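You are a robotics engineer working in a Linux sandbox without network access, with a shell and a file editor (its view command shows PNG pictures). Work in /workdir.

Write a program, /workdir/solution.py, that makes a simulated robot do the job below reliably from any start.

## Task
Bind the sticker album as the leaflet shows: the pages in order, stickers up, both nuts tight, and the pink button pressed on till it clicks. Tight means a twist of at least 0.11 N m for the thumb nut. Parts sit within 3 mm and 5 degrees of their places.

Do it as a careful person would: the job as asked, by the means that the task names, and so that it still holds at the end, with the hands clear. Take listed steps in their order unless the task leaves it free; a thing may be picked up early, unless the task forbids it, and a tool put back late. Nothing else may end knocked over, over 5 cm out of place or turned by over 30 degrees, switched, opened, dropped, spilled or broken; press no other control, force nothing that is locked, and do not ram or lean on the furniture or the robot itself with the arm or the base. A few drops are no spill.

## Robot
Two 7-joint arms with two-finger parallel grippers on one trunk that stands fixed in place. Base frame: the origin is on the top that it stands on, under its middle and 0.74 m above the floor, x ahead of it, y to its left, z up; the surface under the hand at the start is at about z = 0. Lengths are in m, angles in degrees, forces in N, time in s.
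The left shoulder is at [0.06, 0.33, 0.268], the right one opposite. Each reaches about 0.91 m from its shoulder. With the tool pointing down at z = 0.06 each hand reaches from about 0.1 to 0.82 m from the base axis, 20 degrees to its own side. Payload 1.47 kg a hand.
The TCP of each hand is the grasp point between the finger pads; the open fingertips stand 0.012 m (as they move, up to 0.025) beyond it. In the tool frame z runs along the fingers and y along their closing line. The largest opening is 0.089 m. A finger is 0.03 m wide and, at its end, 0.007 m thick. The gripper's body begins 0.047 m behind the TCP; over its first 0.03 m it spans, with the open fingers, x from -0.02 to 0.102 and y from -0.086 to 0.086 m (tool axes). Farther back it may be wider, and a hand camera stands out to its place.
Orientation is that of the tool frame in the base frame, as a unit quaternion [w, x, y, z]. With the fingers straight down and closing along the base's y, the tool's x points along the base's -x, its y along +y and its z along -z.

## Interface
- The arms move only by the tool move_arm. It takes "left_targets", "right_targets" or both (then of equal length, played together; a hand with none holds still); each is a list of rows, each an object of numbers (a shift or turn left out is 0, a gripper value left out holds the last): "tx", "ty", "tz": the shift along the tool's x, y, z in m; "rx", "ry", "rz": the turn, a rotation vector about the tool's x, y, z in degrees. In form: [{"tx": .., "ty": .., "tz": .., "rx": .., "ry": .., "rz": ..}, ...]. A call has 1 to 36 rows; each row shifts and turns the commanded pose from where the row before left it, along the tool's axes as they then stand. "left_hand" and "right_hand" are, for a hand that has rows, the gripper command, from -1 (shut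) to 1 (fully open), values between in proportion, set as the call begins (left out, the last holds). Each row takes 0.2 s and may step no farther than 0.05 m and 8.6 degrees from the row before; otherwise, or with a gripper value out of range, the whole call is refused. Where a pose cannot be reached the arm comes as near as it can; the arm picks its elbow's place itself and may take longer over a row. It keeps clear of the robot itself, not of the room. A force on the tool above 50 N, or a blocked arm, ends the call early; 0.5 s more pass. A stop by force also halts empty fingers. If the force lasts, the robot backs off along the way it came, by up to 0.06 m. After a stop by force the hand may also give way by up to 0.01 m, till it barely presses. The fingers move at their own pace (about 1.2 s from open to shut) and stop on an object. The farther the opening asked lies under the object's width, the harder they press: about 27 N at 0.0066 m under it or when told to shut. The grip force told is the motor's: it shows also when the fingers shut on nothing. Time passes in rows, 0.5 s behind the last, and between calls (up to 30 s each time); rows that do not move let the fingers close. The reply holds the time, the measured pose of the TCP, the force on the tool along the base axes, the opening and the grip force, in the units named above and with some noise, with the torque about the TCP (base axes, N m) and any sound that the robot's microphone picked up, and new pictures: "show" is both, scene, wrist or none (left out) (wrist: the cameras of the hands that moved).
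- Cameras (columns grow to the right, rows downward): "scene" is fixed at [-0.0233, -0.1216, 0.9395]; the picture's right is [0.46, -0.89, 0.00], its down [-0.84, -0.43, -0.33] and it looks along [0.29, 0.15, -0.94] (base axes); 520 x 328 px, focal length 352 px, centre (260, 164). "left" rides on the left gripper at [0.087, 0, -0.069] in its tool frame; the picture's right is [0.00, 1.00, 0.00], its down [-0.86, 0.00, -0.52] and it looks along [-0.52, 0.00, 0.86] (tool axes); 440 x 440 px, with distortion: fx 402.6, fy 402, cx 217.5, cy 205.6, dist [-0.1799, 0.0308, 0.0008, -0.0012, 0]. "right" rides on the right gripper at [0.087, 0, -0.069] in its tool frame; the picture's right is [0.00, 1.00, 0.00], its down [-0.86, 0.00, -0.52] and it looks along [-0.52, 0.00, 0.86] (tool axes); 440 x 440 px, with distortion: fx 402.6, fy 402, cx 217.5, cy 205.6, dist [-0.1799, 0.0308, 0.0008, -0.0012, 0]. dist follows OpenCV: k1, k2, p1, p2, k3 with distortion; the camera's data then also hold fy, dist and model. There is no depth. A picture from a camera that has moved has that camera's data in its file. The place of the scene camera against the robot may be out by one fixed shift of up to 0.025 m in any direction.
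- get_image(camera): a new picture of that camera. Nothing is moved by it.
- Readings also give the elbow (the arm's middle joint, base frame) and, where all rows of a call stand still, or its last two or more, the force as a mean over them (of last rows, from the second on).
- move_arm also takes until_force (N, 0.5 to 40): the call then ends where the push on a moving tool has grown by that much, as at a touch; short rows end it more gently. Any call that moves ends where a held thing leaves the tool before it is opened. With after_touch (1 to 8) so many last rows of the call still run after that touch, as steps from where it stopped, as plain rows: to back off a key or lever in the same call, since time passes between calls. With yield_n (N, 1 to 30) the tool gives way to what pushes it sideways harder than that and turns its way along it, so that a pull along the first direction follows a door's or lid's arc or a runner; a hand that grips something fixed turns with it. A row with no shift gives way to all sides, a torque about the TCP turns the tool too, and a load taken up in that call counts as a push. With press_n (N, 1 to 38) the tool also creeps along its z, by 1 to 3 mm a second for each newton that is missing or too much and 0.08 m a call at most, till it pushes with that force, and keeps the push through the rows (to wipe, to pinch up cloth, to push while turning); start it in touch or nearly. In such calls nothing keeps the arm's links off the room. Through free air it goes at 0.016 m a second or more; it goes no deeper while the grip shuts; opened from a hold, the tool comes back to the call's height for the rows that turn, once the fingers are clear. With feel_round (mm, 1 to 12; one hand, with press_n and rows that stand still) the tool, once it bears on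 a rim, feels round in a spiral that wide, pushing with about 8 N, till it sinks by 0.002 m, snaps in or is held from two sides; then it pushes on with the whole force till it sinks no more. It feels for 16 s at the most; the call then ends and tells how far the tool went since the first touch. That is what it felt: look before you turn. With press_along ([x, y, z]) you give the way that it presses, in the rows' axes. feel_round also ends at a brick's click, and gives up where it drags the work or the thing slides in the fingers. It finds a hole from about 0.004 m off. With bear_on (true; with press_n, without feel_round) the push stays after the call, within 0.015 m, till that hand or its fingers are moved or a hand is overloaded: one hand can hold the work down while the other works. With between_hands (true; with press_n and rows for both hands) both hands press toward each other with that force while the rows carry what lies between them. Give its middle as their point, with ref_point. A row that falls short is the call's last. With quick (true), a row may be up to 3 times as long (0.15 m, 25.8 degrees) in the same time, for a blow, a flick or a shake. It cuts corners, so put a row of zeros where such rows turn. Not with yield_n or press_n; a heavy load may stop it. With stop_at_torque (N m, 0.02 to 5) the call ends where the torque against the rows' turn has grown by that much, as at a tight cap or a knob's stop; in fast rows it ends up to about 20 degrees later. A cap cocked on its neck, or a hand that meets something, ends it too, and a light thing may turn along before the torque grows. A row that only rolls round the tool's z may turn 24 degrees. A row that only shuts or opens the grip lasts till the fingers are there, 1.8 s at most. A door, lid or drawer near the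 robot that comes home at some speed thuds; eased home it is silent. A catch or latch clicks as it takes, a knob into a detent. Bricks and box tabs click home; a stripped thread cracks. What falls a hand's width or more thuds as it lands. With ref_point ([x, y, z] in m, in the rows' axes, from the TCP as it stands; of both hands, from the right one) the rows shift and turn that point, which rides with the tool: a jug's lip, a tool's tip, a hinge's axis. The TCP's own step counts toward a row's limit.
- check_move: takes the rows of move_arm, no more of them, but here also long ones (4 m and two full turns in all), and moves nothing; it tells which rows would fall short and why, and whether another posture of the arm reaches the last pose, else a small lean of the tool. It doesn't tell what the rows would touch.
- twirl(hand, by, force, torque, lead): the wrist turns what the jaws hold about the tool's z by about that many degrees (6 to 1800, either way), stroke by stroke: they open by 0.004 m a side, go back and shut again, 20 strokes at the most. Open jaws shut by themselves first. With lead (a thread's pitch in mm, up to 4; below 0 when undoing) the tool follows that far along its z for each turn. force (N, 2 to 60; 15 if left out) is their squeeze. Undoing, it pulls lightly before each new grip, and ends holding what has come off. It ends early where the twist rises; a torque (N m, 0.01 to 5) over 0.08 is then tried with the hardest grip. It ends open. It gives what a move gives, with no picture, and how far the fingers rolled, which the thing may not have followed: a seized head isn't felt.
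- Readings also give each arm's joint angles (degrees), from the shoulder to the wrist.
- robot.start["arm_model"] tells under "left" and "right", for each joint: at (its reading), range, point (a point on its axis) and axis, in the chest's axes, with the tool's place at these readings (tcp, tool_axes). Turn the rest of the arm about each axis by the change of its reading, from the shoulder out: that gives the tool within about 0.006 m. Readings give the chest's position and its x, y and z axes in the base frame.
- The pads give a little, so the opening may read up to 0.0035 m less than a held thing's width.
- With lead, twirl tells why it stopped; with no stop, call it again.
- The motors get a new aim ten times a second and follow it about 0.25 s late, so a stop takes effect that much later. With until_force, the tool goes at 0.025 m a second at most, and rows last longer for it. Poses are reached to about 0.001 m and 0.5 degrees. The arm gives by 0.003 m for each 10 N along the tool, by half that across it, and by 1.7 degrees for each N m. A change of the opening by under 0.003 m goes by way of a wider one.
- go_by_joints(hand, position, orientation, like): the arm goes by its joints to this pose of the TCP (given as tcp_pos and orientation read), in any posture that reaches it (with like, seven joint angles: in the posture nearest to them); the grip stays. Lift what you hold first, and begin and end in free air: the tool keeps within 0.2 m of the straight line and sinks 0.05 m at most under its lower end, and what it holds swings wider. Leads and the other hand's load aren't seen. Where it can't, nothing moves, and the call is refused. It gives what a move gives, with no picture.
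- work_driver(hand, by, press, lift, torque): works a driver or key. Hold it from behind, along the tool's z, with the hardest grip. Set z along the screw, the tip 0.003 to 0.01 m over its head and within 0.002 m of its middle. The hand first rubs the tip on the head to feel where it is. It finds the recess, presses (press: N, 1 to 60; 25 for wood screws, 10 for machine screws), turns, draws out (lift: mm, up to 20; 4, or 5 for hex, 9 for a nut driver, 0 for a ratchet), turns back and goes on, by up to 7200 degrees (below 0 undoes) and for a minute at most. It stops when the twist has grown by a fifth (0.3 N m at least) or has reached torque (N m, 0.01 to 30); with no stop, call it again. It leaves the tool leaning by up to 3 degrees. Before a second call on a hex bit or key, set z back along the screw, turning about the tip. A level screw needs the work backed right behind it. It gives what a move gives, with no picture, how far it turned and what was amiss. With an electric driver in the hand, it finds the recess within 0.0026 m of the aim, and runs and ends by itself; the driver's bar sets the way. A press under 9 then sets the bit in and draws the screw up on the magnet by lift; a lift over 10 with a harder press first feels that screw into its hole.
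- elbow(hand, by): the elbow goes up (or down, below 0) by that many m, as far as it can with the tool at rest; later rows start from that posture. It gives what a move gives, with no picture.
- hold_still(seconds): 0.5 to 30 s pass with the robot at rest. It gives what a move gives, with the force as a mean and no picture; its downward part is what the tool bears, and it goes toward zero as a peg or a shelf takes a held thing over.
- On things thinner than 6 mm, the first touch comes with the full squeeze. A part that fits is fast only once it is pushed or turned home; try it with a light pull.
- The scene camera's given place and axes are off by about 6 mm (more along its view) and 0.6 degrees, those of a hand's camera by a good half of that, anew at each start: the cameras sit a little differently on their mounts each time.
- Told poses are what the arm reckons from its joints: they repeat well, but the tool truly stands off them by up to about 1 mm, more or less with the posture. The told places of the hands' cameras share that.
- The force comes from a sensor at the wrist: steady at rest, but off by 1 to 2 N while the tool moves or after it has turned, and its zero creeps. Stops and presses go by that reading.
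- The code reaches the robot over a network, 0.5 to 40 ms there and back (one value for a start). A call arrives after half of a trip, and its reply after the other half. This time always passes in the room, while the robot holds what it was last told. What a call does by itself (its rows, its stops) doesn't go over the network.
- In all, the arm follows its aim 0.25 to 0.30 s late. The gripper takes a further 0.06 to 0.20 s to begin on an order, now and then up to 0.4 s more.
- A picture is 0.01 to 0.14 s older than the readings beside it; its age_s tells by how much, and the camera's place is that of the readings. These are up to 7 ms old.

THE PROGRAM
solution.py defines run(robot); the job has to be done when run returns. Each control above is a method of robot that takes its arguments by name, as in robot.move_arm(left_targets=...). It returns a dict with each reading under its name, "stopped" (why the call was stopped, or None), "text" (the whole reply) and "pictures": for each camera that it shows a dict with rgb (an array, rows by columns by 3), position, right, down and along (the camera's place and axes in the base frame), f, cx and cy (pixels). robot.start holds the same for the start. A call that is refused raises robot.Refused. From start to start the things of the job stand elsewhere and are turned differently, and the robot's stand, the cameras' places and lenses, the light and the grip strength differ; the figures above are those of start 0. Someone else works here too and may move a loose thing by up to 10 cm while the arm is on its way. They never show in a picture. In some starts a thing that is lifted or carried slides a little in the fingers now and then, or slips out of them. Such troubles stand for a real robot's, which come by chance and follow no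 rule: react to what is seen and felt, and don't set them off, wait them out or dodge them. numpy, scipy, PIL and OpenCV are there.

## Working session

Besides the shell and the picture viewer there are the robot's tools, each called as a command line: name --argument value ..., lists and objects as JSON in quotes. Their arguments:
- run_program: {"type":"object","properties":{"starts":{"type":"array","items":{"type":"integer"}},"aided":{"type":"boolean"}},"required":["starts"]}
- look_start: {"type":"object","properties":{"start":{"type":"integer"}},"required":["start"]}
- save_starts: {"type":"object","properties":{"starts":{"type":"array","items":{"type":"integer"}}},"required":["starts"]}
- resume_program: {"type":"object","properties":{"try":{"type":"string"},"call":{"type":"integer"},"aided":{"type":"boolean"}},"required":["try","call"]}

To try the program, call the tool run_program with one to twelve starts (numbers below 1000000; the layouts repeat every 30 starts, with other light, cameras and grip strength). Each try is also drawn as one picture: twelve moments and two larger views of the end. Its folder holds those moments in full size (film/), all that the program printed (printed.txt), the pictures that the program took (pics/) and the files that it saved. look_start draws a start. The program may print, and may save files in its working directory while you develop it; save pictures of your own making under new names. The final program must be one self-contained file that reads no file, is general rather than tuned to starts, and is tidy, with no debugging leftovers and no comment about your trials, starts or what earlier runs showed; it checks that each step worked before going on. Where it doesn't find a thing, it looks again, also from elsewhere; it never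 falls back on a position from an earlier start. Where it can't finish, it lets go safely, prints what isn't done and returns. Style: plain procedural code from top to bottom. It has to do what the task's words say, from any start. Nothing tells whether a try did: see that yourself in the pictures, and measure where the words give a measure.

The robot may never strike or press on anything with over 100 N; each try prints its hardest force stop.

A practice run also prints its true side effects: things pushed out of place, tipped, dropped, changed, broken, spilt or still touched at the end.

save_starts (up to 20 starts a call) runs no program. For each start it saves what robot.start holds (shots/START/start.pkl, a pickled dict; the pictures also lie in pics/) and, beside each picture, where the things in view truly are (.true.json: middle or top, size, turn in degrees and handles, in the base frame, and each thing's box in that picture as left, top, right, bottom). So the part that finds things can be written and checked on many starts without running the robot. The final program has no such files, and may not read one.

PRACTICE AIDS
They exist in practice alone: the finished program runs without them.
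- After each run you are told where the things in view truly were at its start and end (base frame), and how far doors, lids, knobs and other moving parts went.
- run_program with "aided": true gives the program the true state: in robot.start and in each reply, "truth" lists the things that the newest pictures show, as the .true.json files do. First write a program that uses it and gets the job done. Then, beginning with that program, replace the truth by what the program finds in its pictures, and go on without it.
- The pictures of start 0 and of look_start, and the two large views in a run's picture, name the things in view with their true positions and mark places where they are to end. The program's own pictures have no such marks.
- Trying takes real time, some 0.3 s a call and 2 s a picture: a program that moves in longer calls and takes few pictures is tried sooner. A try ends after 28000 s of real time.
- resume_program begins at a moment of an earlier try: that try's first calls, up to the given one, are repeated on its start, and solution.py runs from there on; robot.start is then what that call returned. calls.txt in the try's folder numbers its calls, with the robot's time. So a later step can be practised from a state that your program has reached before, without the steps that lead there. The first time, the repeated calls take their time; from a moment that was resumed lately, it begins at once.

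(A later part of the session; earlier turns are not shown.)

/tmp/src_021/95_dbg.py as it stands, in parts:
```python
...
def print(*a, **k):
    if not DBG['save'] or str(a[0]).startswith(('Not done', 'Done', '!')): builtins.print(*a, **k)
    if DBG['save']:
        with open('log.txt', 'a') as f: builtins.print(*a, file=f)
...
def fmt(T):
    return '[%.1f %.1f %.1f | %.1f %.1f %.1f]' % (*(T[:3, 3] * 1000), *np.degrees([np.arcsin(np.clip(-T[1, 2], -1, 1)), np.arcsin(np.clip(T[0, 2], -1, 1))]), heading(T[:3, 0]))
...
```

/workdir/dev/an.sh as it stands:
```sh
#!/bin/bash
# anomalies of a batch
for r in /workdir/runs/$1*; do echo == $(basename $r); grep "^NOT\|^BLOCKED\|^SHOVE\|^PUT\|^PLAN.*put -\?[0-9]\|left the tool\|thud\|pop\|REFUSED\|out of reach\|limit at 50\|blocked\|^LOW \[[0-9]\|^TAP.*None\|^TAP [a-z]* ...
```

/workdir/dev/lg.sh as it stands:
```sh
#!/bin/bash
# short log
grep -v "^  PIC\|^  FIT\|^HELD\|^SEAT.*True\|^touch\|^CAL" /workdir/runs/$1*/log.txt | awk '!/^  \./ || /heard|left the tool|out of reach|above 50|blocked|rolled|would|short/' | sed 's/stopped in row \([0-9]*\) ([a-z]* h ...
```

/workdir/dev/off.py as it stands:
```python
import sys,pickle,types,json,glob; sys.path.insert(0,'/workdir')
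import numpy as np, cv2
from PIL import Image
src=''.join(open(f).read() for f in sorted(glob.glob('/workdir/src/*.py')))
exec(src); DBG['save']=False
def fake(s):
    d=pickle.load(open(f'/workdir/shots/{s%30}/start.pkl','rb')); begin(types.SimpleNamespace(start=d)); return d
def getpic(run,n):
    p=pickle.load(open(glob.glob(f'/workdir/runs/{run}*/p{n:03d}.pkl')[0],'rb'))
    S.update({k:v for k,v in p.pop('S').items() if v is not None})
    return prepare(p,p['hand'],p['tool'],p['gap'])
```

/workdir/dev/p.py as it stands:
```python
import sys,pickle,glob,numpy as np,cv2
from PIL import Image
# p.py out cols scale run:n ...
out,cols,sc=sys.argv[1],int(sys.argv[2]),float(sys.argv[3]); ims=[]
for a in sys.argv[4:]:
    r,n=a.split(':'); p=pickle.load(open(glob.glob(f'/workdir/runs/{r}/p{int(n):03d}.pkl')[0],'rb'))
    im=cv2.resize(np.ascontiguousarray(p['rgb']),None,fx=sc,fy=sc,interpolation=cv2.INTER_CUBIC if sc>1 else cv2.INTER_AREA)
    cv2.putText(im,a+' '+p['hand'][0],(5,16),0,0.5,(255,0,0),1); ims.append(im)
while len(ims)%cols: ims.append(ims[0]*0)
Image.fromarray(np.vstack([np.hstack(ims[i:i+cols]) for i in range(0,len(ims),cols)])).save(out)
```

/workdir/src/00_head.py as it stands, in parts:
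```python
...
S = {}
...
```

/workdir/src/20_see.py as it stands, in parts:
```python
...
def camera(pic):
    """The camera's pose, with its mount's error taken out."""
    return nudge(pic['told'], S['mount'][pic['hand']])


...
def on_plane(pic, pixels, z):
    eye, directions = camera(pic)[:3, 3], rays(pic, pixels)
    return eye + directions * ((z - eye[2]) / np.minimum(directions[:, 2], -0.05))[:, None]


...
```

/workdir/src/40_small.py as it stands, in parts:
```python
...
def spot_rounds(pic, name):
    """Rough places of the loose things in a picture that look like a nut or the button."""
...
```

run_program --starts '[254,256,258,259,261,263,264,266,268,223,269,240]' --aided true

```text
start 254: the program ran to its end; ended at 900 s after 407 calls; force stops 0; side effects: none; picture: runs/031_start254/film.png
truly, at the start (base frame, m): sticker page middle [0.372, -0.114, 0.018], turned -90.0 degrees; sticker page middle [0.472, 0.336, 0.018], turned -90.0 degrees; sticker page middle [0.272, -0.114, 0.018], turned -90.0 degrees; sticker page middle [0.272, 0.336, 0.018], turned -90.0 degrees; sticker page middle [0.472, -0.114, 0.018], turned -90.0 degrees; sticker page middle [0.372, 0.336, 0.018], turned -90.0 degrees; album cover middle [0.482, 0.111, 0.021], turned -90.0 degrees; spine bar middle [0.257, 0.111, 0.02], turned -90.0 degrees; thumb nut middle [0.499, 0.012, 0.016], turned 33.0 degrees; thumb nut middle [0.211, 0.412, 0.009], turned -2.0 degrees; press button middle [0.421, 0.208, 0.015], turned 100.0 degrees; album back middle [0.372, 0.111, 0.027], turned -90.0 degrees; cream project board middle [0.372, 0.111, 0.009], turned -90.0 degrees; sticker album leaflet middle [0.669, 0.1, 0.133], turned -88.0 degrees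; ball of twine middle [0.712, -0.4, 0.035], turned 90.0 degrees
truly, at the end (base frame, m): sticker page middle [0.369, 0.111, 0.014], turned -90.0 degrees; sticker page middle [0.368, 0.111, 0.017], turned -90.0 degrees; sticker page middle [0.368, 0.111, 0.019], turned -90.0 degrees; sticker page middle [0.369, 0.11, 0.022], turned -90.0 degrees; sticker page middle [0.369, 0.111, 0.024], turned -90.0 degrees; sticker page middle [0.369, 0.111, 0.027], turned -90.0 degrees; album cover middle [0.372, 0.11, 0.031], turned -90.0 degrees; spine bar middle [0.389, 0.111, 0.034], turned -90.0 degrees; thumb nut middle [0.389, 0.071, 0.043], turned -79.0 degrees; thumb nut middle [0.389, 0.151, 0.043], turned 48.0 degrees; press button middle [0.36, 0.068, 0.037], turned 114.0 degrees
Done: the album is bound.

start 256: the program ran to its end; ended at 821 s after 357 calls; force stops 0; side effects: none; picture: runs/031_start256/film.png
truly, at the start (base frame, m): sticker page middle [0.372, -0.114, 0.018], turned -90.0 degrees; sticker page middle [0.471, 0.336, 0.018], turned -90.0 degrees; sticker page middle [0.272, -0.114, 0.018], turned -90.0 degrees; sticker page middle [0.271, 0.336, 0.018], turned -90.0 degrees; sticker page middle [0.472, -0.114, 0.018], turned -90.0 degrees; sticker page middle [0.371, 0.336, 0.018], turned -90.0 degrees; album cover middle [0.482, 0.111, 0.021], turned -90.0 degrees; spine bar middle [0.257, 0.111, 0.02], turned -90.0 degrees; thumb nut middle [0.474, 0.0, 0.016], turned -120.0 degrees; thumb nut middle [0.517, 0.207, 0.016], turned 13.0 degrees; press button middle [0.431, 0.081, 0.015], turned 113.0 degrees; album back middle [0.372, 0.111, 0.027], turned -90.0 degrees; cream project board middle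 [0.372, 0.111, 0.009], turned -90.0 degrees; sticker album leaflet middle [0.661, 0.053, 0.133], turned -88.0 degrees; ball of twine middle [0.712, -0.399, 0.035], turned 90.0 degrees
truly, at the end (base frame, m): sticker page middle [0.368, 0.111, 0.014], turned -90.0 degrees; sticker page middle [0.369, 0.111, 0.017], turned -90.0 degrees; sticker page middle [0.369, 0.112, 0.019], turned -90.0 degrees; sticker page middle [0.369, 0.112, 0.022], turned -90.0 degrees; sticker page middle [0.368, 0.112, 0.024], turned -90.0 degrees; sticker page middle [0.369, 0.112, 0.027], turned -89.0 degrees; album cover middle [0.372, 0.112, 0.031], turned -89.0 degrees; spine bar middle [0.389, 0.112, 0.034], turned -90.0 degrees; thumb nut middle [0.389, 0.072, 0.043], turned 177.0 degrees; thumb nut middle [0.389, 0.152, 0.043], turned -9.0 degrees; press button middle [0.36, 0.069, 0.037], turned 111.0 degrees; succulent middle [0.712, 0.611, 0.053], turned 90.0 degrees
Done: the album is bound.

start 258: the program ran to its end; ended at 618 s after 314 calls; force stops 0; side effects: none; picture: runs/031_start258/film.png
truly, at the start (base frame, m): sticker page middle [0.322, -0.114, 0.018], turned -90.0 degrees; sticker page middle [0.421, 0.336, 0.018], turned -90.0 degrees; sticker page middle [0.222, -0.114, 0.018], turned -90.0 degrees; sticker page middle [0.221, 0.336, 0.018], turned -90.0 degrees; sticker page middle [0.422, -0.114, 0.018], turned -90.0 degrees; sticker page middle [0.321, 0.336, 0.018], turned -90.0 degrees; album cover middle [0.432, 0.111, 0.021], turned -90.0 degrees; spine bar middle [0.207, 0.111, 0.02], turned -90.0 degrees; thumb nut middle [0.369, 0.013, 0.016], turned -83.0 degrees; press button middle [0.379, 0.117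, 0.015], turned 101.0 degrees; album back middle [0.322, 0.111, 0.027], turned -90.0 degrees; cream project board middle [0.322, 0.111, 0.009], turned -90.0 degrees; sticker album leaflet middle [0.621, 0.01, 0.133], turned -91.0 degrees
truly, at the end (base frame, m): sticker page middle [0.318, 0.112, 0.014], turned -89.0 degrees; sticker page middle [0.318, 0.112, 0.017], turned -89.0 degrees; sticker page middle [0.318, 0.111, 0.019], turned -89.0 degrees; sticker page middle [0.318, 0.112, 0.022], turned -89.0 degrees; sticker page middle [0.318, 0.112, 0.024], turned -89.0 degrees; sticker page middle [0.318, 0.112, 0.027], turned -89.0 degrees; album cover middle [0.322, 0.112, 0.031], turned -89.0 degrees; spine bar middle [0.339, 0.112, 0.034], turned -89.0 degrees; thumb nut middle [0.339, 0.072, 0.043], turned -156.0 degrees; press button middle [0.379, 0.117, 0.015], turned 101.0 degrees; ball of twine middle [0.662, -0.399, 0.035], turned 90.0 degrees
Not done: second nut, button (a nut could not be picked up)

start 259: the program ran to its end; ended at 794 s after 569 calls; force stops 0; side effects: none; picture: runs/031_start259/film.png
truly, at the start (base frame, m): sticker page middle [0.322, -0.164, 0.018], turned -90.0 degrees; sticker page middle [0.421, 0.286, 0.018], turned -90.0 degrees; sticker page middle [0.222, -0.164, 0.018], turned -90.0 degrees; sticker page middle [0.221, 0.286, 0.018], turned -90.0 degrees; sticker page middle [0.422, -0.164, 0.018], turned -90.0 degrees; sticker page middle [0.321, 0.286, 0.018], turned -90.0 degrees; album cover middle [0.432, 0.061, 0.021], turned -90.0 degrees; spine bar middle [0.207, 0.061, 0.02], turned -90.0 degrees; thumb nut middle [0.078, -0.048, 0.007], turned 172.0 degrees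; thumb nut middle [0.118, 0.098, 0.007], turned 119.0 degrees; press button middle [0.316, -0.03, 0.015], turned 125.0 degrees; sticker album leaflet middle [0.609, 0.031, 0.133], turned -94.0 degrees; album back middle [0.322, 0.061, 0.027], turned -90.0 degrees; cream project board middle [0.322, 0.061, 0.009], turned -90.0 degrees; ball of twine middle [0.662, -0.449, 0.035], turned 90.0 degrees
truly, at the end (base frame, m): sticker page middle [0.318, 0.061, 0.017], turned -90.0 degrees; sticker page middle [0.318, 0.061, 0.021], turned -90.0 degrees; sticker page middle [0.318, 0.061, 0.024], turned -90.0 degrees; sticker page middle [0.318, 0.061, 0.026], turned -90.0 degrees; album cover middle [0.322, 0.061, 0.031], turned -91.0 degrees; spine bar middle [0.339, 0.061, 0.034], turned -90.0 degrees; thumb nut middle [0.078, -0.048, 0.007], turned 172.0 degrees; thumb nut middle [0.224, 0.212, 0.016], turned 149.0 degrees; press button middle [0.316, -0.03, 0.015], turned 125.0 degrees; succulent middle [0.662, 0.561, 0.053], turned 90.0 degrees; ball of twine middle [0.662, -0.449, 0.035], turned 90.0 degrees
Not done: first nut, second nut, button (a nut could not be picked up)

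start 261: the program ran to its end; ended at 798 s after 363 calls; force stops 0; side effects: none; picture: runs/031_start261/film.png
truly, at the start (base frame, m): sticker page middle [0.371, -0.164, 0.018], turned -90.0 degrees; sticker page middle [0.471, 0.286, 0.018], turned -90.0 degrees; sticker page middle [0.271, -0.164, 0.018], turned -90.0 degrees; sticker page middle [0.271, 0.286, 0.018], turned -90.0 degrees; sticker page middle [0.471, -0.164, 0.018], turned -90.0 degrees; sticker page middle [0.371, 0.286, 0.018], turned -90.0 degrees; album cover middle [0.482, 0.061, 0.021], turned -90.0 degrees; spine bar middle [0.257, 0.061, 0.02], turned -90.0 degrees; thumb nut middle [0.267, -0.063, 0.016], turned -86.0 degrees; thumb nut middle [0.32, 0.113, 0.016], turned 153.0 degrees; press button middle [0.326, 0.169, 0.015], turned 84.0 degrees; album back middle [0.372, 0.061, 0.027], turned -90.0 degrees; cream project board middle [0.372, 0.061, 0.009], turned -90.0 degrees; sticker album leaflet middle [0.669, 0.116, 0.133], turned -89.0 degrees
truly, at the end (base frame, m): sticker page middle [0.369, 0.062, 0.014], turned -90.0 degrees; sticker page middle [0.369, 0.061, 0.017], turned -90.0 degrees; sticker page middle [0.369, 0.061, 0.019], turned -90.0 degrees; sticker page middle [0.369, 0.062, 0.022], turned -90.0 degrees; sticker page middle [0.369, 0.062, 0.024], turned -90.0 degrees; sticker page middle [0.369, 0.062, 0.027], turned -90.0 degrees; album cover middle [0.373, 0.061, 0.031], turned -90.0 degrees; spine bar middle [0.39, 0.061, 0.034], turned -90.0 degrees; thumb nut middle [0.39, 0.022, 0.043], turned -65.0 degrees; thumb nut middle [0.39, 0.102, 0.043], turned 35.0 degrees; press button middle [0.361, 0.019, 0.037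], turned 111.0 degrees
Done: the album is bound.

start 263: the program ran to its end; ended at 1019 s after 501 calls; force stops 0; side effects: none; picture: runs/031_start263/film.png
truly, at the start (base frame, m): sticker page middle [0.372, -0.164, 0.018], turned -90.0 degrees; sticker page middle [0.472, 0.286, 0.018], turned -90.0 degrees; sticker page middle [0.272, -0.164, 0.018], turned -90.0 degrees; sticker page middle [0.272, 0.286, 0.018], turned -90.0 degrees; sticker page middle [0.472, -0.164, 0.018], turned -90.0 degrees; sticker page middle [0.372, 0.286, 0.018], turned -90.0 degrees; album cover middle [0.482, 0.061, 0.021], turned -90.0 degrees; spine bar middle [0.257, 0.061, 0.02], turned -90.0 degrees; thumb nut middle [0.343, -0.064, 0.016], turned 79.0 degrees; thumb nut middle [0.228, 0.39, 0.007], turned -117.0 degrees; album back middle [0.372, 0.061, 0.027], turned -90.0 degrees; cream project board middle [0.372, 0.061, 0.009], turned -90.0 degrees; sticker album leaflet middle [0.654, 0.107, 0.133], turned -88.0 degrees; ball of twine middle [0.712, -0.45, 0.035], turned 90.0 degrees
truly, at the end (base frame, m): sticker page middle [0.369, 0.061, 0.014], turned -89.0 degrees; sticker page middle [0.369, 0.061, 0.019], turned -90.0 degrees; sticker page middle [0.369, 0.061, 0.022], turned -90.0 degrees; sticker page middle [0.369, 0.062, 0.024], turned -90.0 degrees; sticker page middle [0.369, 0.061, 0.027], turned -90.0 degrees; album cover middle [0.372, 0.061, 0.031], turned -90.0 degrees; spine bar middle [0.389, 0.061, 0.034], turned -90.0 degrees; thumb nut middle [0.39, 0.021, 0.043], turned 104.0 degrees; thumb nut middle [0.389, 0.101, 0.043], turned 98.0 degrees; press button middle [0.361, 0.019, 0.037], turned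 23.0 degrees; succulent middle [0.712, 0.561, 0.053], turned 90.0 degrees; ball of twine middle [0.712, -0.45, 0.035], turned 90.0 degrees
Done: the album is bound.

start 264: the program ran to its end; ended at 844 s after 389 calls; force stops 0; side effects: none; picture: runs/031_start264/film.png
truly, at the start (base frame, m): sticker page middle [0.372, -0.114, 0.018], turned -90.0 degrees; sticker page middle [0.472, 0.336, 0.018], turned -90.0 degrees; sticker page middle [0.272, -0.114, 0.018], turned -90.0 degrees; sticker page middle [0.272, 0.336, 0.018], turned -90.0 degrees; sticker page middle [0.472, -0.114, 0.018], turned -90.0 degrees; sticker page middle [0.372, 0.336, 0.018], turned -90.0 degrees; album cover middle [0.482, 0.111, 0.021], turned -90.0 degrees; spine bar middle [0.257, 0.111, 0.02], turned -90.0 degrees; thumb nut middle [0.457, 0.006, 0.016], turned 92.0 degrees; thumb nut middle [0.42, 0.248, 0.016], turned 32.0 degrees; press button middle [0.37, -0.246, 0.006], turned 84.0 degrees; album back middle [0.372, 0.111, 0.027], turned -90.0 degrees; cream project board middle [0.372, 0.111, 0.009], turned -90.0 degrees; sticker album leaflet middle [0.674, 0.127, 0.133], turned -89.0 degrees; ball of twine middle [0.712, -0.4, 0.035], turned 90.0 degrees
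truly, at the end (base frame, m): sticker page middle [0.368, 0.112, 0.014], turned -90.0 degrees; sticker page middle [0.368, 0.112, 0.017], turned -90.0 degrees; sticker page middle [0.367, 0.111, 0.019], turned -90.0 degrees; sticker page middle [0.368, 0.111, 0.022], turned -90.0 degrees; sticker page middle [0.368, 0.111, 0.024], turned -90.0 degrees; sticker page middle [0.368, 0.111, 0.027], turned -90.0 degrees; album cover middle [0.371, 0.111, 0.031], turned -90.0 degrees; spine bar middle [0.388, 0.112, 0.034], turned -90.0 degrees; thumb nut middle [0.388, 0.072, 0.043], turned 24.0 degrees; thumb nut middle [0.388, 0.152, 0.043], turned -69.0 degrees; press button middle [0.36, 0.069, 0.037], turned 70.0 degrees; ball of twine middle [0.712, -0.4, 0.035], turned 90.0 degrees
Done: the album is bound.

start 266: the program ran to its end; ended at 849 s after 395 calls; force stops 0; side effects: none; picture: runs/031_start266/film.png
truly, at the start (base frame, m): sticker page middle [0.372, -0.114, 0.018], turned -90.0 degrees; sticker page middle [0.471, 0.336, 0.018], turned -90.0 degrees; sticker page middle [0.272, -0.114, 0.018], turned -90.0 degrees; sticker page middle [0.271, 0.336, 0.018], turned -90.0 degrees; sticker page middle [0.472, -0.114, 0.018], turned -90.0 degrees; sticker page middle [0.371, 0.336, 0.018], turned -90.0 degrees; album cover middle [0.482, 0.111, 0.021], turned -90.0 degrees; spine bar middle [0.257, 0.111, 0.02], turned -90.0 degrees; thumb nut middle [0.5, -0.01, 0.016], turned -159.0 degrees; thumb nut middle [0.301, 0.14, 0.016], turned -92.0 degrees; press button middle [0.302, 0.057, 0.015], turned 59.0 degrees; album back middle [0.372, 0.111, 0.027], turned -90.0 degrees; cream project board middle [0.372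, 0.111, 0.009], turned -90.0 degrees; sticker album leaflet middle [0.663, 0.195, 0.133], turned -89.0 degrees
truly, at the end (base frame, m): sticker page middle [0.369, 0.112, 0.014], turned -91.0 degrees; sticker page middle [0.369, 0.112, 0.017], turned -91.0 degrees; sticker page middle [0.368, 0.111, 0.019], turned -91.0 degrees; sticker page middle [0.368, 0.111, 0.022], turned -90.0 degrees; sticker page middle [0.368, 0.111, 0.024], turned -90.0 degrees; sticker page middle [0.368, 0.111, 0.027], turned -90.0 degrees; album cover middle [0.372, 0.11, 0.031], turned -91.0 degrees; spine bar middle [0.389, 0.111, 0.034], turned -91.0 degrees; thumb nut middle [0.389, 0.151, 0.043], turned -95.0 degrees; thumb nut middle [0.389, 0.071, 0.043], turned 171.0 degrees; press button middle [0.36, 0.069, 0.037], turned 90.0 degrees; ball of twine middle [0.712, -0.399, 0.035], turned 90.0 degrees
Done: the album is bound.

start 268: the program ran to its end; ended at 825 s after 388 calls; force stops 0; side effects: none; picture: runs/031_start268/film.png
truly, at the start (base frame, m): sticker page middle [0.322, -0.164, 0.018], turned -90.0 degrees; sticker page middle [0.421, 0.286, 0.018], turned -90.0 degrees; sticker page middle [0.222, -0.164, 0.018], turned -90.0 degrees; sticker page middle [0.221, 0.286, 0.018], turned -90.0 degrees; sticker page middle [0.422, -0.164, 0.018], turned -90.0 degrees; sticker page middle [0.321, 0.286, 0.018], turned -90.0 degrees; album cover middle [0.432, 0.061, 0.021], turned -90.0 degrees; spine bar middle [0.207, 0.061, 0.02], turned -90.0 degrees; thumb nut middle [0.335, -0.024, 0.016], turned -78.0 degrees; thumb nut middle [0.181, -0.053, 0.016], turned -174.0 degrees; press button middle [0.346, 0.2, 0.015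], turned 155.0 degrees; album back middle [0.322, 0.061, 0.027], turned -90.0 degrees; cream project board middle [0.322, 0.061, 0.009], turned -90.0 degrees; sticker album leaflet middle [0.61, 0.052, 0.133], turned -92.0 degrees; ball of twine middle [0.662, -0.449, 0.035], turned 90.0 degrees
truly, at the end (base frame, m): sticker page middle [0.318, 0.061, 0.014], turned -90.0 degrees; sticker page middle [0.319, 0.06, 0.017], turned -90.0 degrees; sticker page middle [0.319, 0.06, 0.019], turned -90.0 degrees; sticker page middle [0.318, 0.061, 0.022], turned -90.0 degrees; sticker page middle [0.318, 0.061, 0.024], turned -90.0 degrees; sticker page middle [0.319, 0.06, 0.027], turned -90.0 degrees; album cover middle [0.322, 0.06, 0.031], turned -90.0 degrees; spine bar middle [0.339, 0.061, 0.034], turned -90.0 degrees; thumb nut middle [0.339, 0.101, 0.043], turned -101.0 degrees; thumb nut middle [0.339, 0.021, 0.043], turned 151.0 degrees; press button middle [0.31, 0.018, 0.037], turned -174.0 degrees; succulent middle [0.662, 0.561, 0.053], turned 90.0 degrees; ball of twine middle [0.662, -0.449, 0.035], turned 90.0 degrees
Done: the album is bound.

start 223: the program ran to its end; ended at 807 s after 363 calls; force stops 0; side effects: none; picture: runs/031_start223/film.png
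truly, at the start (base frame, m): sticker page middle [0.321, -0.164, 0.018], turned -90.0 degrees; sticker page middle [0.421, 0.286, 0.018], turned -90.0 degrees; sticker page middle [0.221, 0.286, 0.018], turned -90.0 degrees; sticker page middle [0.421, -0.164, 0.018], turned -90.0 degrees; sticker page middle [0.321, 0.286, 0.018], turned -90.0 degrees; album cover middle [0.432, 0.061, 0.021], turned -90.0 degrees; spine bar middle [0.207, 0.061, 0.02], turned -90.0 degrees; thumb nut middle [0.352, -0.072, 0.016], turned 68.0 degrees; thumb nut middle [0.32, 0.194, 0.016], turned 36.0 degrees; press button middle [0.446, 0.193, 0.015], turned 130.0 degrees; sticker album leaflet middle [0.62, 0.082, 0.133], turned -89.0 degrees; album back middle [0.322, 0.061, 0.027], turned -90.0 degrees; cream project board middle [0.322, 0.061, 0.009], turned -90.0 degrees; ball of twine middle [0.662, -0.45, 0.035], turned 90.0 degrees
truly, at the end (base frame, m): sticker page middle [0.319, 0.061, 0.014], turned -90.0 degrees; sticker page middle [0.319, 0.061, 0.017], turned -90.0 degrees; sticker page middle [0.319, 0.061, 0.019], turned -90.0 degrees; sticker page middle [0.319, 0.061, 0.022], turned -90.0 degrees; sticker page middle [0.318, 0.061, 0.024], turned -90.0 degrees; sticker page middle [0.319, 0.061, 0.027], turned -90.0 degrees; album cover middle [0.322, 0.061, 0.031], turned -90.0 degrees; spine bar middle [0.339, 0.062, 0.034], turned -90.0 degrees; thumb nut middle [0.34, 0.021, 0.043], turned 85.0 degrees; thumb nut middle [0.339, 0.101, 0.043], turned -48.0 degrees; press button middle [0.31, 0.019, 0.037], turned 134.0 degrees; succulent middle [0.662, 0.561, 0.053], turned 90.0 degrees; ball of twine middle [0.662, -0.45, 0.035], turned 90.0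 degrees
Done: the album is bound.

start 269: the program ran to its end; ended at 899 s after 418 calls; force stops 0; side effects: none; picture: runs/031_start269/film.png
truly, at the start (base frame, m): sticker page middle [0.372, -0.214, 0.018], turned -90.0 degrees; sticker page middle [0.472, 0.236, 0.018], turned -90.0 degrees; sticker page middle [0.272, -0.214, 0.018], turned -90.0 degrees; sticker page middle [0.272, 0.236, 0.018], turned -90.0 degrees; sticker page middle [0.472, -0.214, 0.018], turned -90.0 degrees; sticker page middle [0.372, 0.236, 0.018], turned -90.0 degrees; album cover middle [0.482, 0.011, 0.021], turned -90.0 degrees; spine bar middle [0.257, 0.011, 0.02], turned -90.0 degrees; thumb nut middle [0.187, 0.133, 0.007], turned -105.0 degrees; thumb nut middle [0.232, -0.097, 0.016], turned 6.0 degrees; press button middle [0.435, -0.336, 0.006], turned 113.0 degrees; album back middle [0.372, 0.011, 0.027], turned -90.0 degrees; cream project board middle [0.372, 0.011, 0.009], turned -90.0 degrees; sticker album leaflet middle [0.669, 0.023, 0.133], turned -91.0 degrees; ball of twine middle [0.712, -0.5, 0.035], turned 90.0 degrees
truly, at the end (base frame, m): sticker page middle [0.369, 0.012, 0.014], turned -89.0 degrees; sticker page middle [0.369, 0.012, 0.017], turned -89.0 degrees; sticker page middle [0.368, 0.012, 0.019], turned -89.0 degrees; sticker page middle [0.368, 0.012, 0.022], turned -89.0 degrees; sticker page middle [0.368, 0.012, 0.024], turned -89.0 degrees; sticker page middle [0.368, 0.012, 0.027], turned -89.0 degrees; album cover middle [0.372, 0.011, 0.031], turned -89.0 degrees; spine bar middle [0.388, 0.012, 0.034], turned -89.0 degrees; thumb nut middle [0.388, 0.052, 0.043], turned 83.0 degrees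; thumb nut middle [0.39, -0.028, 0.043], turned 17.0 degrees; press button middle [0.36, -0.031, 0.037], turned 113.0 degrees; ball of twine middle [0.712, -0.5, 0.035], turned 90.0 degrees
Done: the album is bound.

start 240: the program ran to its end; ended at 876 s after 398 calls; force stops 0; side effects: none; picture: runs/031_start240/film.png
truly, at the start (base frame, m): sticker page middle [0.322, -0.164, 0.018], turned -90.0 degrees; sticker page middle [0.422, 0.286, 0.018], turned -90.0 degrees; sticker page middle [0.222, 0.286, 0.018], turned -90.0 degrees; sticker page middle [0.422, -0.164, 0.018], turned -90.0 degrees; sticker page middle [0.322, 0.286, 0.018], turned -90.0 degrees; album cover middle [0.432, 0.061, 0.021], turned -90.0 degrees; spine bar middle [0.207, 0.061, 0.02], turned -90.0 degrees; thumb nut middle [0.382, 0.178, 0.016], turned -52.0 degrees; thumb nut middle [0.396, 0.381, 0.007], turned 34.0 degrees; press button middle [0.328, 0.156, 0.015], turned 109.0 degrees; sticker album leaflet middle [0.608, 0.032, 0.133], turned -88.0 degrees; album back middle [0.322, 0.061, 0.027], turned -90.0 degrees; cream project board middle [0.322, 0.061, 0.009], turned -90.0 degrees; ball of twine middle [0.662, -0.45, 0.035], turned 90.0 degrees
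truly, at the end (base frame, m): sticker page middle [0.318, 0.061, 0.014], turned -90.0 degrees; sticker page middle [0.318, 0.06, 0.017], turned -90.0 degrees; sticker page middle [0.318, 0.06, 0.019], turned -90.0 degrees; sticker page middle [0.318, 0.061, 0.022], turned -90.0 degrees; sticker page middle [0.318, 0.061, 0.024], turned -90.0 degrees; sticker page middle [0.318, 0.06, 0.027], turned -90.0 degrees; album cover middle [0.322, 0.06, 0.031], turned -90.0 degrees; spine bar middle [0.338, 0.061, 0.034], turned -90.0 degrees; thumb nut middle [0.338, 0.021, 0.043], turned -130.0 degrees; thumb nut middle [0.338, 0.101, 0.043], turned -137.0 degrees; press button middle [0.309, 0.018, 0.037], turned -175.0 degrees; ball of twine middle [0.662, -0.45, 0.035], turned 90.0 degrees
Done: the album is bound.
```

```bash
cd /workdir; dev/an.sh 031 | head -90; for s in 258 259; do echo "#### $s"; dev/lg.sh 031_start$s 170 | sed -n '/^STATE  at/,$p' | head -40; done
```

```text
== 031_start223
== 031_start240
== 031_start254
PLAN nut 1.45 left yaw -65 lean 25 put -15 held [ 2.2  0.  22. ] left 26
LOW [2, 3, 4, 5] 34
== 031_start256
== 031_start258
REFUSED it found no way there; nothing moved [146.2 162.0 150.0 | -0.0 0.0 -46.8]
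== 031_start259
NOT SEATED bar
NOT SEATED bar
NOT SEATED bar
  .308 414s r carry_low<fetch_round [244.3 54.7 65.6] y-99 s0 the held thing left the tool
PLAN nut 0.78 right yaw -133 lean 0 put 0 held [ 4.   0.  17.3] left 20
== 031_start261
== 031_start263
  .71 112s l carry<thread_flat [403.5 132.7 77.3] y90 s0 the held thing left the tool
NOT SEATED orange
PUT BACK orange [0.2 -0.2 -15.3 | -19.3 -1.9 5.8]
NOT SEATED orange
PLAN button 1.59 left yaw -160 lean 15 put -65 held [-7.6  0.  22.7] left 14
== 031_start264
BLOCKED orange
== 031_start266
BLOCKED yellow
NOT SEATED purple
NOT SEATED bar
== 031_start268
BLOCKED orange
BLOCKED purple
BLOCKED purple
== 031_start269
PLAN nut 5.79 right yaw -180 lean 15 put -65 held [-2.4  0.  23.3] left 100
PLAN nut 1.32 left yaw -112 lean 0 put -65 held [-9.   0.  17.3] left 26
#### 258
STATE  at call 216
ROUND nut [36, 37, 38] [370.1  13.1  16.1] tilt 1 to 95 err 0.15 cost 5.6 next ((13.7), 55) [1.0, 1.0, 1.0]
PLAN nut -4.79 left yaw 135 lean 0 put None held [ 0.   0.  18.8] left 0
LOW [] 10
REF nut 0.7
TAP nut [0. 0. 0.] 3.9 [0.  0.3 0.6]
  .258 400s l turn_tight<screw_nut [340.1 71.4 64.2] y90 s0 e None F [0.1, 0.3, -0.1] g28.6/0 el0.29 J4,7=147,-46 J5,6=-2,32 fingers rolled: 720.0 ; strokes: 6
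  .265 454s l turn_tight<screw_nut [339.5 71.8 64.0] y89 s1 e None F [0.1, 0.4, -0.2] g28.9/0 el0.29 J4,7=148,-48 J5,6=0,31 fingers rolled: 720.0 ; strokes: 6
  .267 505s l turn_tight<screw_nut [339.1 72.1 64.9] y90 s1 e None F [0.2, 0.3, 0.2] g28.9/0 el0.29 J4,7=148,-46 J5,6=-2,32 fingers rolled: 720.0 ; strokes: 6
  .270 519s l turn_tight<screw_nut [338.9 71.2 65.8] y67 s0 e None F [0.3, 0.3, 0.1] g28.9/0 el0.29 J4,7=147,-70 J5,6=-0,32 fingers rolled: 10.0 ; strokes: 2 ; stopped: t
HOME -0.1 False
STATE nut-40 at call 275
REFUSED it found no way there; nothing moved [146.2 162.0 150.0 | -0.0 0.0 -46.8]
Not done: second nut, button (a nut could not be picked up)
#### 259
STATE  at call 280
ROUND nut [46, 47, 48] [118.8  98.9   7.4] tilt 4 to 146 err 0.18 cost 7.1 next ((22.9), 58) [1.0, 1.0, 1.0]
PLAN nut -4.80 right yaw -105 lean 0 put None held [ 0.  -0.  18.6] left 0
LOW [] 15
  .308 414s r carry_low<fetch_round [244.3 54.7 65.6] y-99 s0 e None F [1.8, -0.3, 0.6] g9.6/0 el-0.26 J4,7=138,-12 J5,6=-7,35 stopped in row 9 (right hand): the held thi
ROUND nut [51, 52, 53] [186.5  73.   18.2] tilt 20 to -133 err 0.08 cost -2.3 next ((14.2), 40) [1.0, 1.0, 1.0]
PLAN nut 0.78 right yaw -133 lean 0 put 0 held [ 4.   0.  17.3] left 20
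LOW [] 10
ROUND nut [54, 55, 56] [224.2 211.1  15.7] tilt 2 to 97 err 0.06 cost -6.5 next ((11.0), 48) [1.0, 1.0, 1.0]
PLAN nut -4.74 left yaw 150 lean 0 put None held [ 0.   0.  19.3] left 0
ROUND nut [57, 58, 59] [223.9 211.3  15.2] tilt 2 to -34 err 0.12 cost 1.3 next ((16.0), 55) [1.0, 1.0, 1.0]
PLAN nut -4.70 left yaw 150 lean 0 put None held [-0.   0.  19.8] left 0
ROUND nut [60, 61, 62] [224.1 211.   15.7] tilt 0 to 127 err 0.05 cost -8.0 next ((14.2), 44) [1.0, 1.0, 1.0]
PLAN nut -4.74 left yaw 150 lean 0 put None held [ 0.   0.  19.3] left 0
ROUND nut [63, 64, 65] [224.2 211.   15.9] tilt 2 to 92 err 0.09 cost -4.9 next ((8.2), 48) [1.0, 1.0, 1.0]
PLAN nut -4.76 left yaw 150 lean 0 put None held [ 0.   0.  19.1] left 0
ROUND nut [66, 67, 68] [224.1 211.   15.8] tilt 1 to -34 err 0.08 cost -4.5 next ((14.6), 50) [1.0, 1.0, 1.0]
PLAN nut -4.75 left yaw 150 lean 0 put None held [ 0.  -0.  19.2] left 0
ROUND nut [69, 70, 71] [224.2 211.1  15.9] tilt 2 to 108 err 0.11 cost -2.4 next ((14.0), 40) [1.0, 1.0, 1.0]
PLAN nut -4.76 left yaw 150 lean 0 put None held [-0.   0.  19.1] left 0
ROUND nut [72, 73, 74] [224.1 211.1  15.5] tilt 1 to 109 err 0.09 cost -5.8 next ((12.5), 44) [1.0, 1.0, 1.0]
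PLAN nut -4.73 left yaw 150 lean 0 put None held [-0.   0.  19.5] left 0
ROUND nut [75, 76, 77] [224.2 211.1  15.7] tilt 1 to 87 err 0.06 cost -7.6 next ((13.3), 45) [1.0, 1.0, 1.0]
PLAN nut -4.74 left yaw 150 lean 0 put None held [-0.   0.  19.3] left 0
ROUND nut [78, 79, 80] [224.  211.   15.4] tilt 2 to 62 err 0.09 cost -4.5 next ((12.8), 49) [1.0, 1.0, 1.0]
PLAN nut -4.72 left yaw 150 lean 0 put None held [ 0.   0.  19.5] left 0
ROUND nut [81, 82, 83] [224.1 211.1  15.7] tilt 2 to 78 err 0.11 cost -2.8 next ((17.4), 49) [1.0, 1.0, 1.0]
PLAN nut -4.74 left yaw 150 lean 0 put None held [-0.  -0.  19.3] left 0
Not done: first nut, second nut, button (a nut could not be picked up)
```

View /workdir/runs/031_start258/film.png

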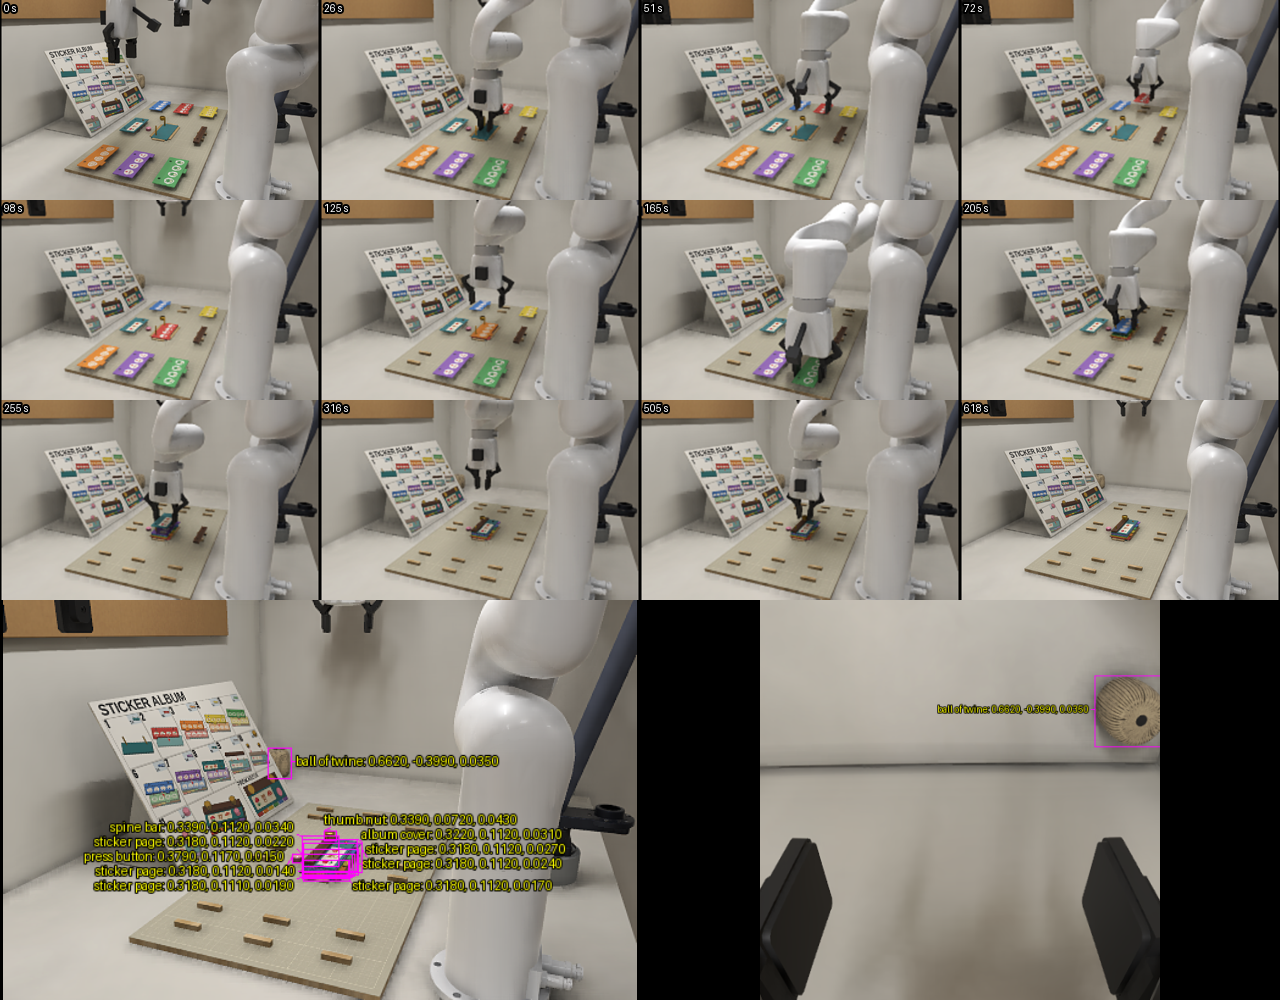

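```bash
cd /workdir; sed -n '/^STATE nut-40/,$p' runs/031_start258/log.txt | grep -v "set_gap\|rise\|look<" | cut -c1-120 | head -50; ls runs/031_start258/p*.pkl | tail -1; python3 dev/p.py out/a.png 4 0.75 $(for i in $(seq 39 50); do [ -f runs/031_start258/p0$i.pkl ] && echo 031_start258:$i; done); grep -n "\[57, 58, 59\]" -A12 runs/031_start259/log.txt | cut -c1-230
```

```text
STATE nut-40 at call 275
  .278 532s l swing<travel [369.5 12.3 151.1] y134 s0 e [ 0.3 -0.1  1.1] F [-0.4, -0.1, -0.2] g88.7/0 el0.29 J4,7=129,0 
  .279 533s l travel<measure_round [368.6 12.4 79.9] y134 s0 e [-0.6 -0.  -0.6] F [0.4, -0.5, -0.5] g88.7/0 el0.28 J4,7=
  PIC 39
  .282 537s l swing<travel [321.2 -23.2 300.9] y90 s0 e [-0.3 -0.   0.9] F [0.3, 0.0, 0.3] g88.7/0 el0.31 J4,7=113,-39 J
  PIC 40
  .284 541s l swing<park [450.4 510.6 379.3] y90 s0 e [ 0.4 -0.6 -0.7] F [0.0, -0.2, -0.1] g88.7/0 el0.34 J4,7=102,-113 
  .285 543s r swing<travel [321.7 245.2 299.8] y-90 s0 e [ 0.2 -0.4 -0.2] F [-0.3, 0.4, -0.6] g88.7/0 el-0.15 J4,7=54,-1
  PIC 41
  .287 546s r swing<park [450.2 -340.5 380.7] y-90 s0 e [ 0.2 -0.5  0.7] F [-0.2, 0.4, -0.7] g88.7/0 el-0.33 J4,7=109,-9
  .288 549s l swing<travel [187.6 111.3 300.8] y0 s0 e [0.5 0.1 0.8] F [0.2, 0.0, -0.2] g88.7/0 el0.43 J4,7=142,-133 J5,
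  PIC 42
  .290 554s l swing<travel [306.4 111.4 250.4] y-180 s0 e [0.5 0.2 0.4] F [0.0, -0.1, -0.2] g88.7/0 el0.36 J4,7=140,34 J
  PIC 43
  .292 558s l swing<park [451.0 511.5 380.6] y90 s0 e [1.  0.3 0.6] F [-0.1, 0.0, 0.0] g88.7/0 el0.34 J4,7=101,-113 J5,6
REFUSED it found no way there; nothing moved [146.2 162.0 150.0 | -0.0 0.0 -46.8]
  .293 584s r swing<travel [146.4 162.1 148.3] y133 s0 e [ 0.2  0.1 -1.7] F [0.7, 0.1, 0.0] g88.7/0 el-0.18 J4,7=114,94 
  .294 585s r travel<measure_round [146.5 162.2 95.9] y133 s0 e [ 0.3  0.2 -0.6] F [0.4, 0.3, -0.1] g88.7/0 el-0.17 J4,7
  PIC 44
  .297 593s r swing<travel [237.1 -138.9 300.0] y-0 s0 e [ 0.  -0.1  0. ] F [-2.0, -1.5, -0.5] g88.7/0 el-0.34 J4,7=141,
  PIC 45
  .299 596s r swing<park [450.2 -340.5 379.5] y-90 s0 e [ 0.2 -0.5 -0.5] F [0.0, 0.0, -0.4] g88.7/0 el-0.33 J4,7=109,-92
  .300 598s l swing<travel [289.0 331.1 250.3] y130 s0 e [ 0.4 -0.2  0.3] F [-0.1, 0.2, -0.1] g88.7/0 el0.33 J4,7=154,-5
  PIC 46
  .302 602s l swing<park [450.0 510.7 380.3] y90 s0 e [ 0.  -0.5  0.3] F [0.0, 0.0, -0.1] g88.7/0 el0.34 J4,7=101,-114 J
  .303 604s r swing<travel [288.4 -58.5 249.9] y-130 s0 e [-0.2  0.3 -0.1] F [0.7, 0.2, 0.0] g88.7/0 el-0.35 J4,7=136,-7
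  PIC 47
  .305 607s r swing<park [450.7 -340.3 380.7] y-90 s0 e [ 0.7 -0.3  0.7] F [-0.4, 0.1, -0.2] g88.7/0 el-0.33 J4,7=108,-9
  .306 609s l swing<travel [346.5 110.3 199.6] y0 s0 e [-0.6 -0.9 -0.4] F [0.5, 0.1, -0.5] g88.7/0 el0.34 J4,7=141,-147 
  PIC 48
  .308 611s l swing<travel [274.8 334.9 300.3] y70 s0 e [-0.7 -0.1  0.3] F [-0.4, 0.0, -0.1] g88.7/0 el0.32 J4,7=146,-11
  PIC 49
Not done: second nut, button (a nut could not be picked up)
  .312 617s l swing<park [450.2 511.9 380.1] y90 s0 e [0.2 0.7 0.1] F [0.3, -0.2, 0.0] g88.7/0 el0.34 J4,7=101,-114 J5,6
  .313 618s r swing<park [449.9 -340.3 379.6] y-90 s0 e [-0.1 -0.3 -0.4] F [-0.3, 0.0, -0.3] g88.7/0 el-0.33 J4,7=109,-9
runs/031_start258/p049.pkl
558:ROUND nut [57, 58, 59] [223.9 211.3  15.2] tilt 2 to -34 err 0.12 cost 1.3 next (np.float64(16.0), 55) [1.0, 1.0, 1.0]
559-PLAN nut -4.70 left yaw 150 lean 0 put None held [-0.   0.  19.8] left 0
560-  .382 527s l set_gap<fetch_round [224.9 210.4 80.9] y99 s0 e [ 0.7 -0.7  0.2] F [0.7, 0.1, 0.3] g27.5/0 el0.35 J4,7=178,-65 J5,6=31,51 
561-  .383 528s l rise<travel [224.3 211.4 149.5] y99 s0 e [ 0.1  0.3 -0.5] F [0.8, -0.2, 0.3] g27.5/0 el0.36 J4,7=171,-65 J5,6=23,69 
562-  .384 529s l swing<travel [224.1 211.3 150.1] y150 s0 e [0.2 0.  0.1] F [0.0, 0.2, 0.0] g27.5/0 el0.30 J4,7=170,-23 J5,6=34,75 
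563-  .385 531s l travel<fetch_round [223.5 210.6 79.9] y150 s0 e [-0.4 -0.7 -0.1] F [0.0, 0.1, -0.1] g27.5/0 el0.36 J4,7=179,-13 J5,6=29,50 
564-  .386 532s l settle<grip_round [223.9 210.9 53.2] y150 s0 e [ 0.  -0.4  0.2] F [0.1, 0.0, 0.2] g27.5/0 el0.37 J4,7=181,-9 J5,6=24,38 
565-  .387 535s l feel<grip_round [223.8 211.0 48.7] y150 s0 e [-0.1 -0.3 13.7] F [0.0, -0.2, 0.0] g27.5/0 el0.36 J4,7=181,-9 J5,6=24,36 
566-  .388 536s l rise<grip_round [223.9 211.3 90.4] y150 s0 e [0.1 0.3 0.4] F [0.1, -0.3, 0.1] g27.5/0 el0.38 J4,7=179,-8 J5,6=21,51 
567-  .389 537s l set_gap<measure_round [224.0 211.3 90.3] y150 s0 e [0.2 0.3 0.3] F [0.2, -0.1, -0.2] g88.7/0 el0.38 J4,7=179,-8 J5,6=21,51 
568-  .390 538s l rise<travel [224.2 210.8 150.7] y150 s0 e [ 0.4 -0.2  0.7] F [0.2, -0.2, -0.2] g88.7/0 el0.39 J4,7=172,-8 J5,6=16,67 
569-  .391 539s l swing<travel [224.0 210.6 150.2] y144 s0 e [ 0.1 -0.7  0.2] F [-0.1, 0.0, 0.0] g88.7/0 el0.35 J4,7=171,-20 J5,6=24,70 
570-  .392 541s l travel<measure_round [224.1 210.3 80.1] y144 s0 e [ 0.2 -1.  -0.1] F [0.0, 0.0, 0.1] g88.7/0 el0.36 J4,7=179,-17 J5,6=27,49 
```

View /workdir/out/a.png

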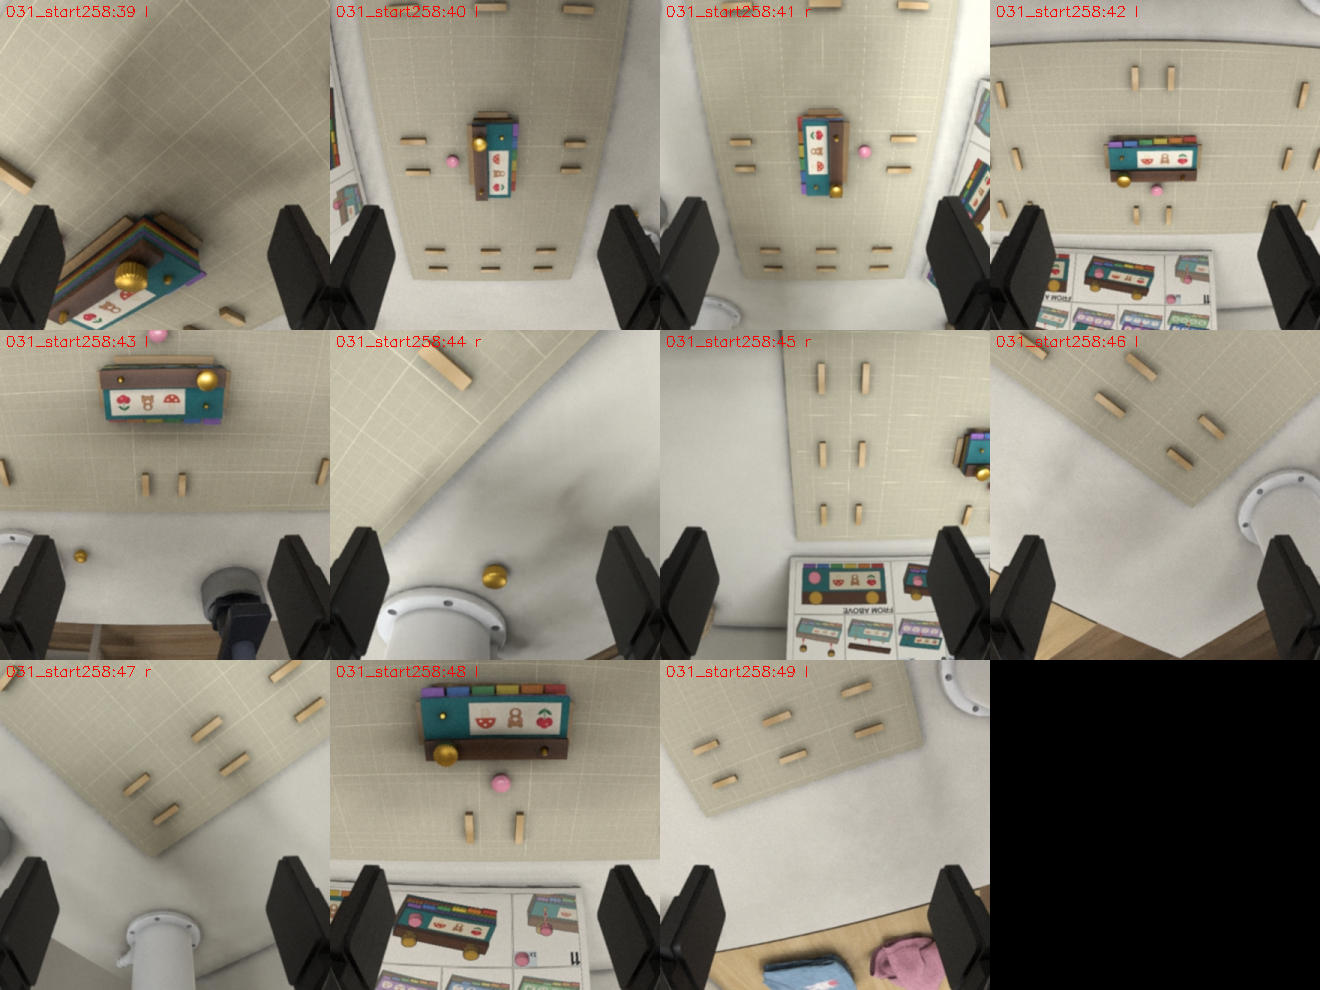

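```bash
cd /workdir; cat > /tmp/a.py <<'EOF'
exec(open('/workdir/dev/off.py').read())
fake(18)
for n in (43,44):
    pic=getpic('031_start258',n); print(n,[(p*1000).round() for p in spot_rounds(pic,'nut')], fmt(camera(pic)))
pic=getpic('031_start258',44)
for nm,px,z in (('flange front',(135,343),0.012),('flange L',(60,385),0.012),('flange R',(235,405),0.012),('flange fr',(200,357),0.012)):
    p=on_plane(pic,[px],z)[0]; print(nm,(p*1000).round(), np.linalg.norm(p[:2]-[0.06,0.33]))
m=S['robot'].start['arm_model']['left']; print(np.array(m['range'])); print(np.array(m['point'])); print(m['at'])
EOF
python3 /tmp/a.py; grep -h "l feel<take_flat" runs/03[01]*/log.txt | grep -o "\[[^]]*\] y\|J4,7=[0-9]*" | paste - - | sort -t= -k2 -n | tail -3;  grep -n "PIC 4[0-5]" -B1 runs/031_start259/log.txt | grep look | cut -c1-90; python3 dev/p.py out/a.png 3 1 031_start258:43 031_start258:44 031_start259:45 031_start259:44 031_start259:46 031_start259:48
```

```text
43 [array([ 78., 235.,   7.]), array([334.,  67.,  16.])] [397.1 112.9 325.7 | 0.2 -31.3 -90.0]
44 [array([ 77., 234.,   7.])] [205.9 99.4 171.1 | -22.0 -20.9 -136.7]
flange front [109. 274.  12.] 0.07442976496816561
flange L [119. 351.  12.] 0.0627853531939882
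flange R [ 17. 281.  12.] 0.06514253935006793
flange fr [ 72. 257.  12.] 0.07427935802058107
[[-175.  175.]
 [-116.  118.]
 [-175.  175.]
 [  -3.  181.]
 [-175.  175.]
 [ -95.  178.]
 [-175.  175.]]
[[ 0.06  0.33  0.  ]
 [ 0.06  0.33  0.  ]
 [-0.02  0.42  0.27]
 [ 0.02  0.4   0.29]
 [ 0.34  0.25  0.26]
 [ 0.34  0.25  0.26]
 [ 0.41  0.22  0.17]]
[46.61, -24.63, -24.35, 129.01, -10.36, 74.03, -152.87]
[274.5 303.3 34.1] y	J4,7=179
[275.0 352.8 34.3] y	J4,7=179
[225.1 202.0 34.0] y	J4,7=180
377-  .246 332s l look<measure_held [322.5 62.5 89.3] y90 s4 e [0.5 0.2 0.4] F [0.1, 0.0, 
390-  .255 344s l look<seat_miss [339.2 62.7 110.3] y90 s0 e [-0.2  0.5  0.3] F [0.1, 0.0,
398-  .258 347s l look<sightings [323.4 -73.0 299.9] y90 s0 e [ 0.3 -0.  -0.1] F [0.1, 0.1
402-  .261 350s l look<measure_flat [342.6 77.0 109.8] y90 s0 e [-0.5 -0.1 -0.2] F [0.0, 0
412-  .268 359s l look<measure_held [322.8 45.4 90.5] y90 s4 e [ 0.6 -0.1  0.8] F [-0.1, 0
429-  .280 372s l look<seat_miss [339.1 61.9 109.9] y90 s0 e [-0.3 -0.3 -0.1] F [0.0, 0.1,
```

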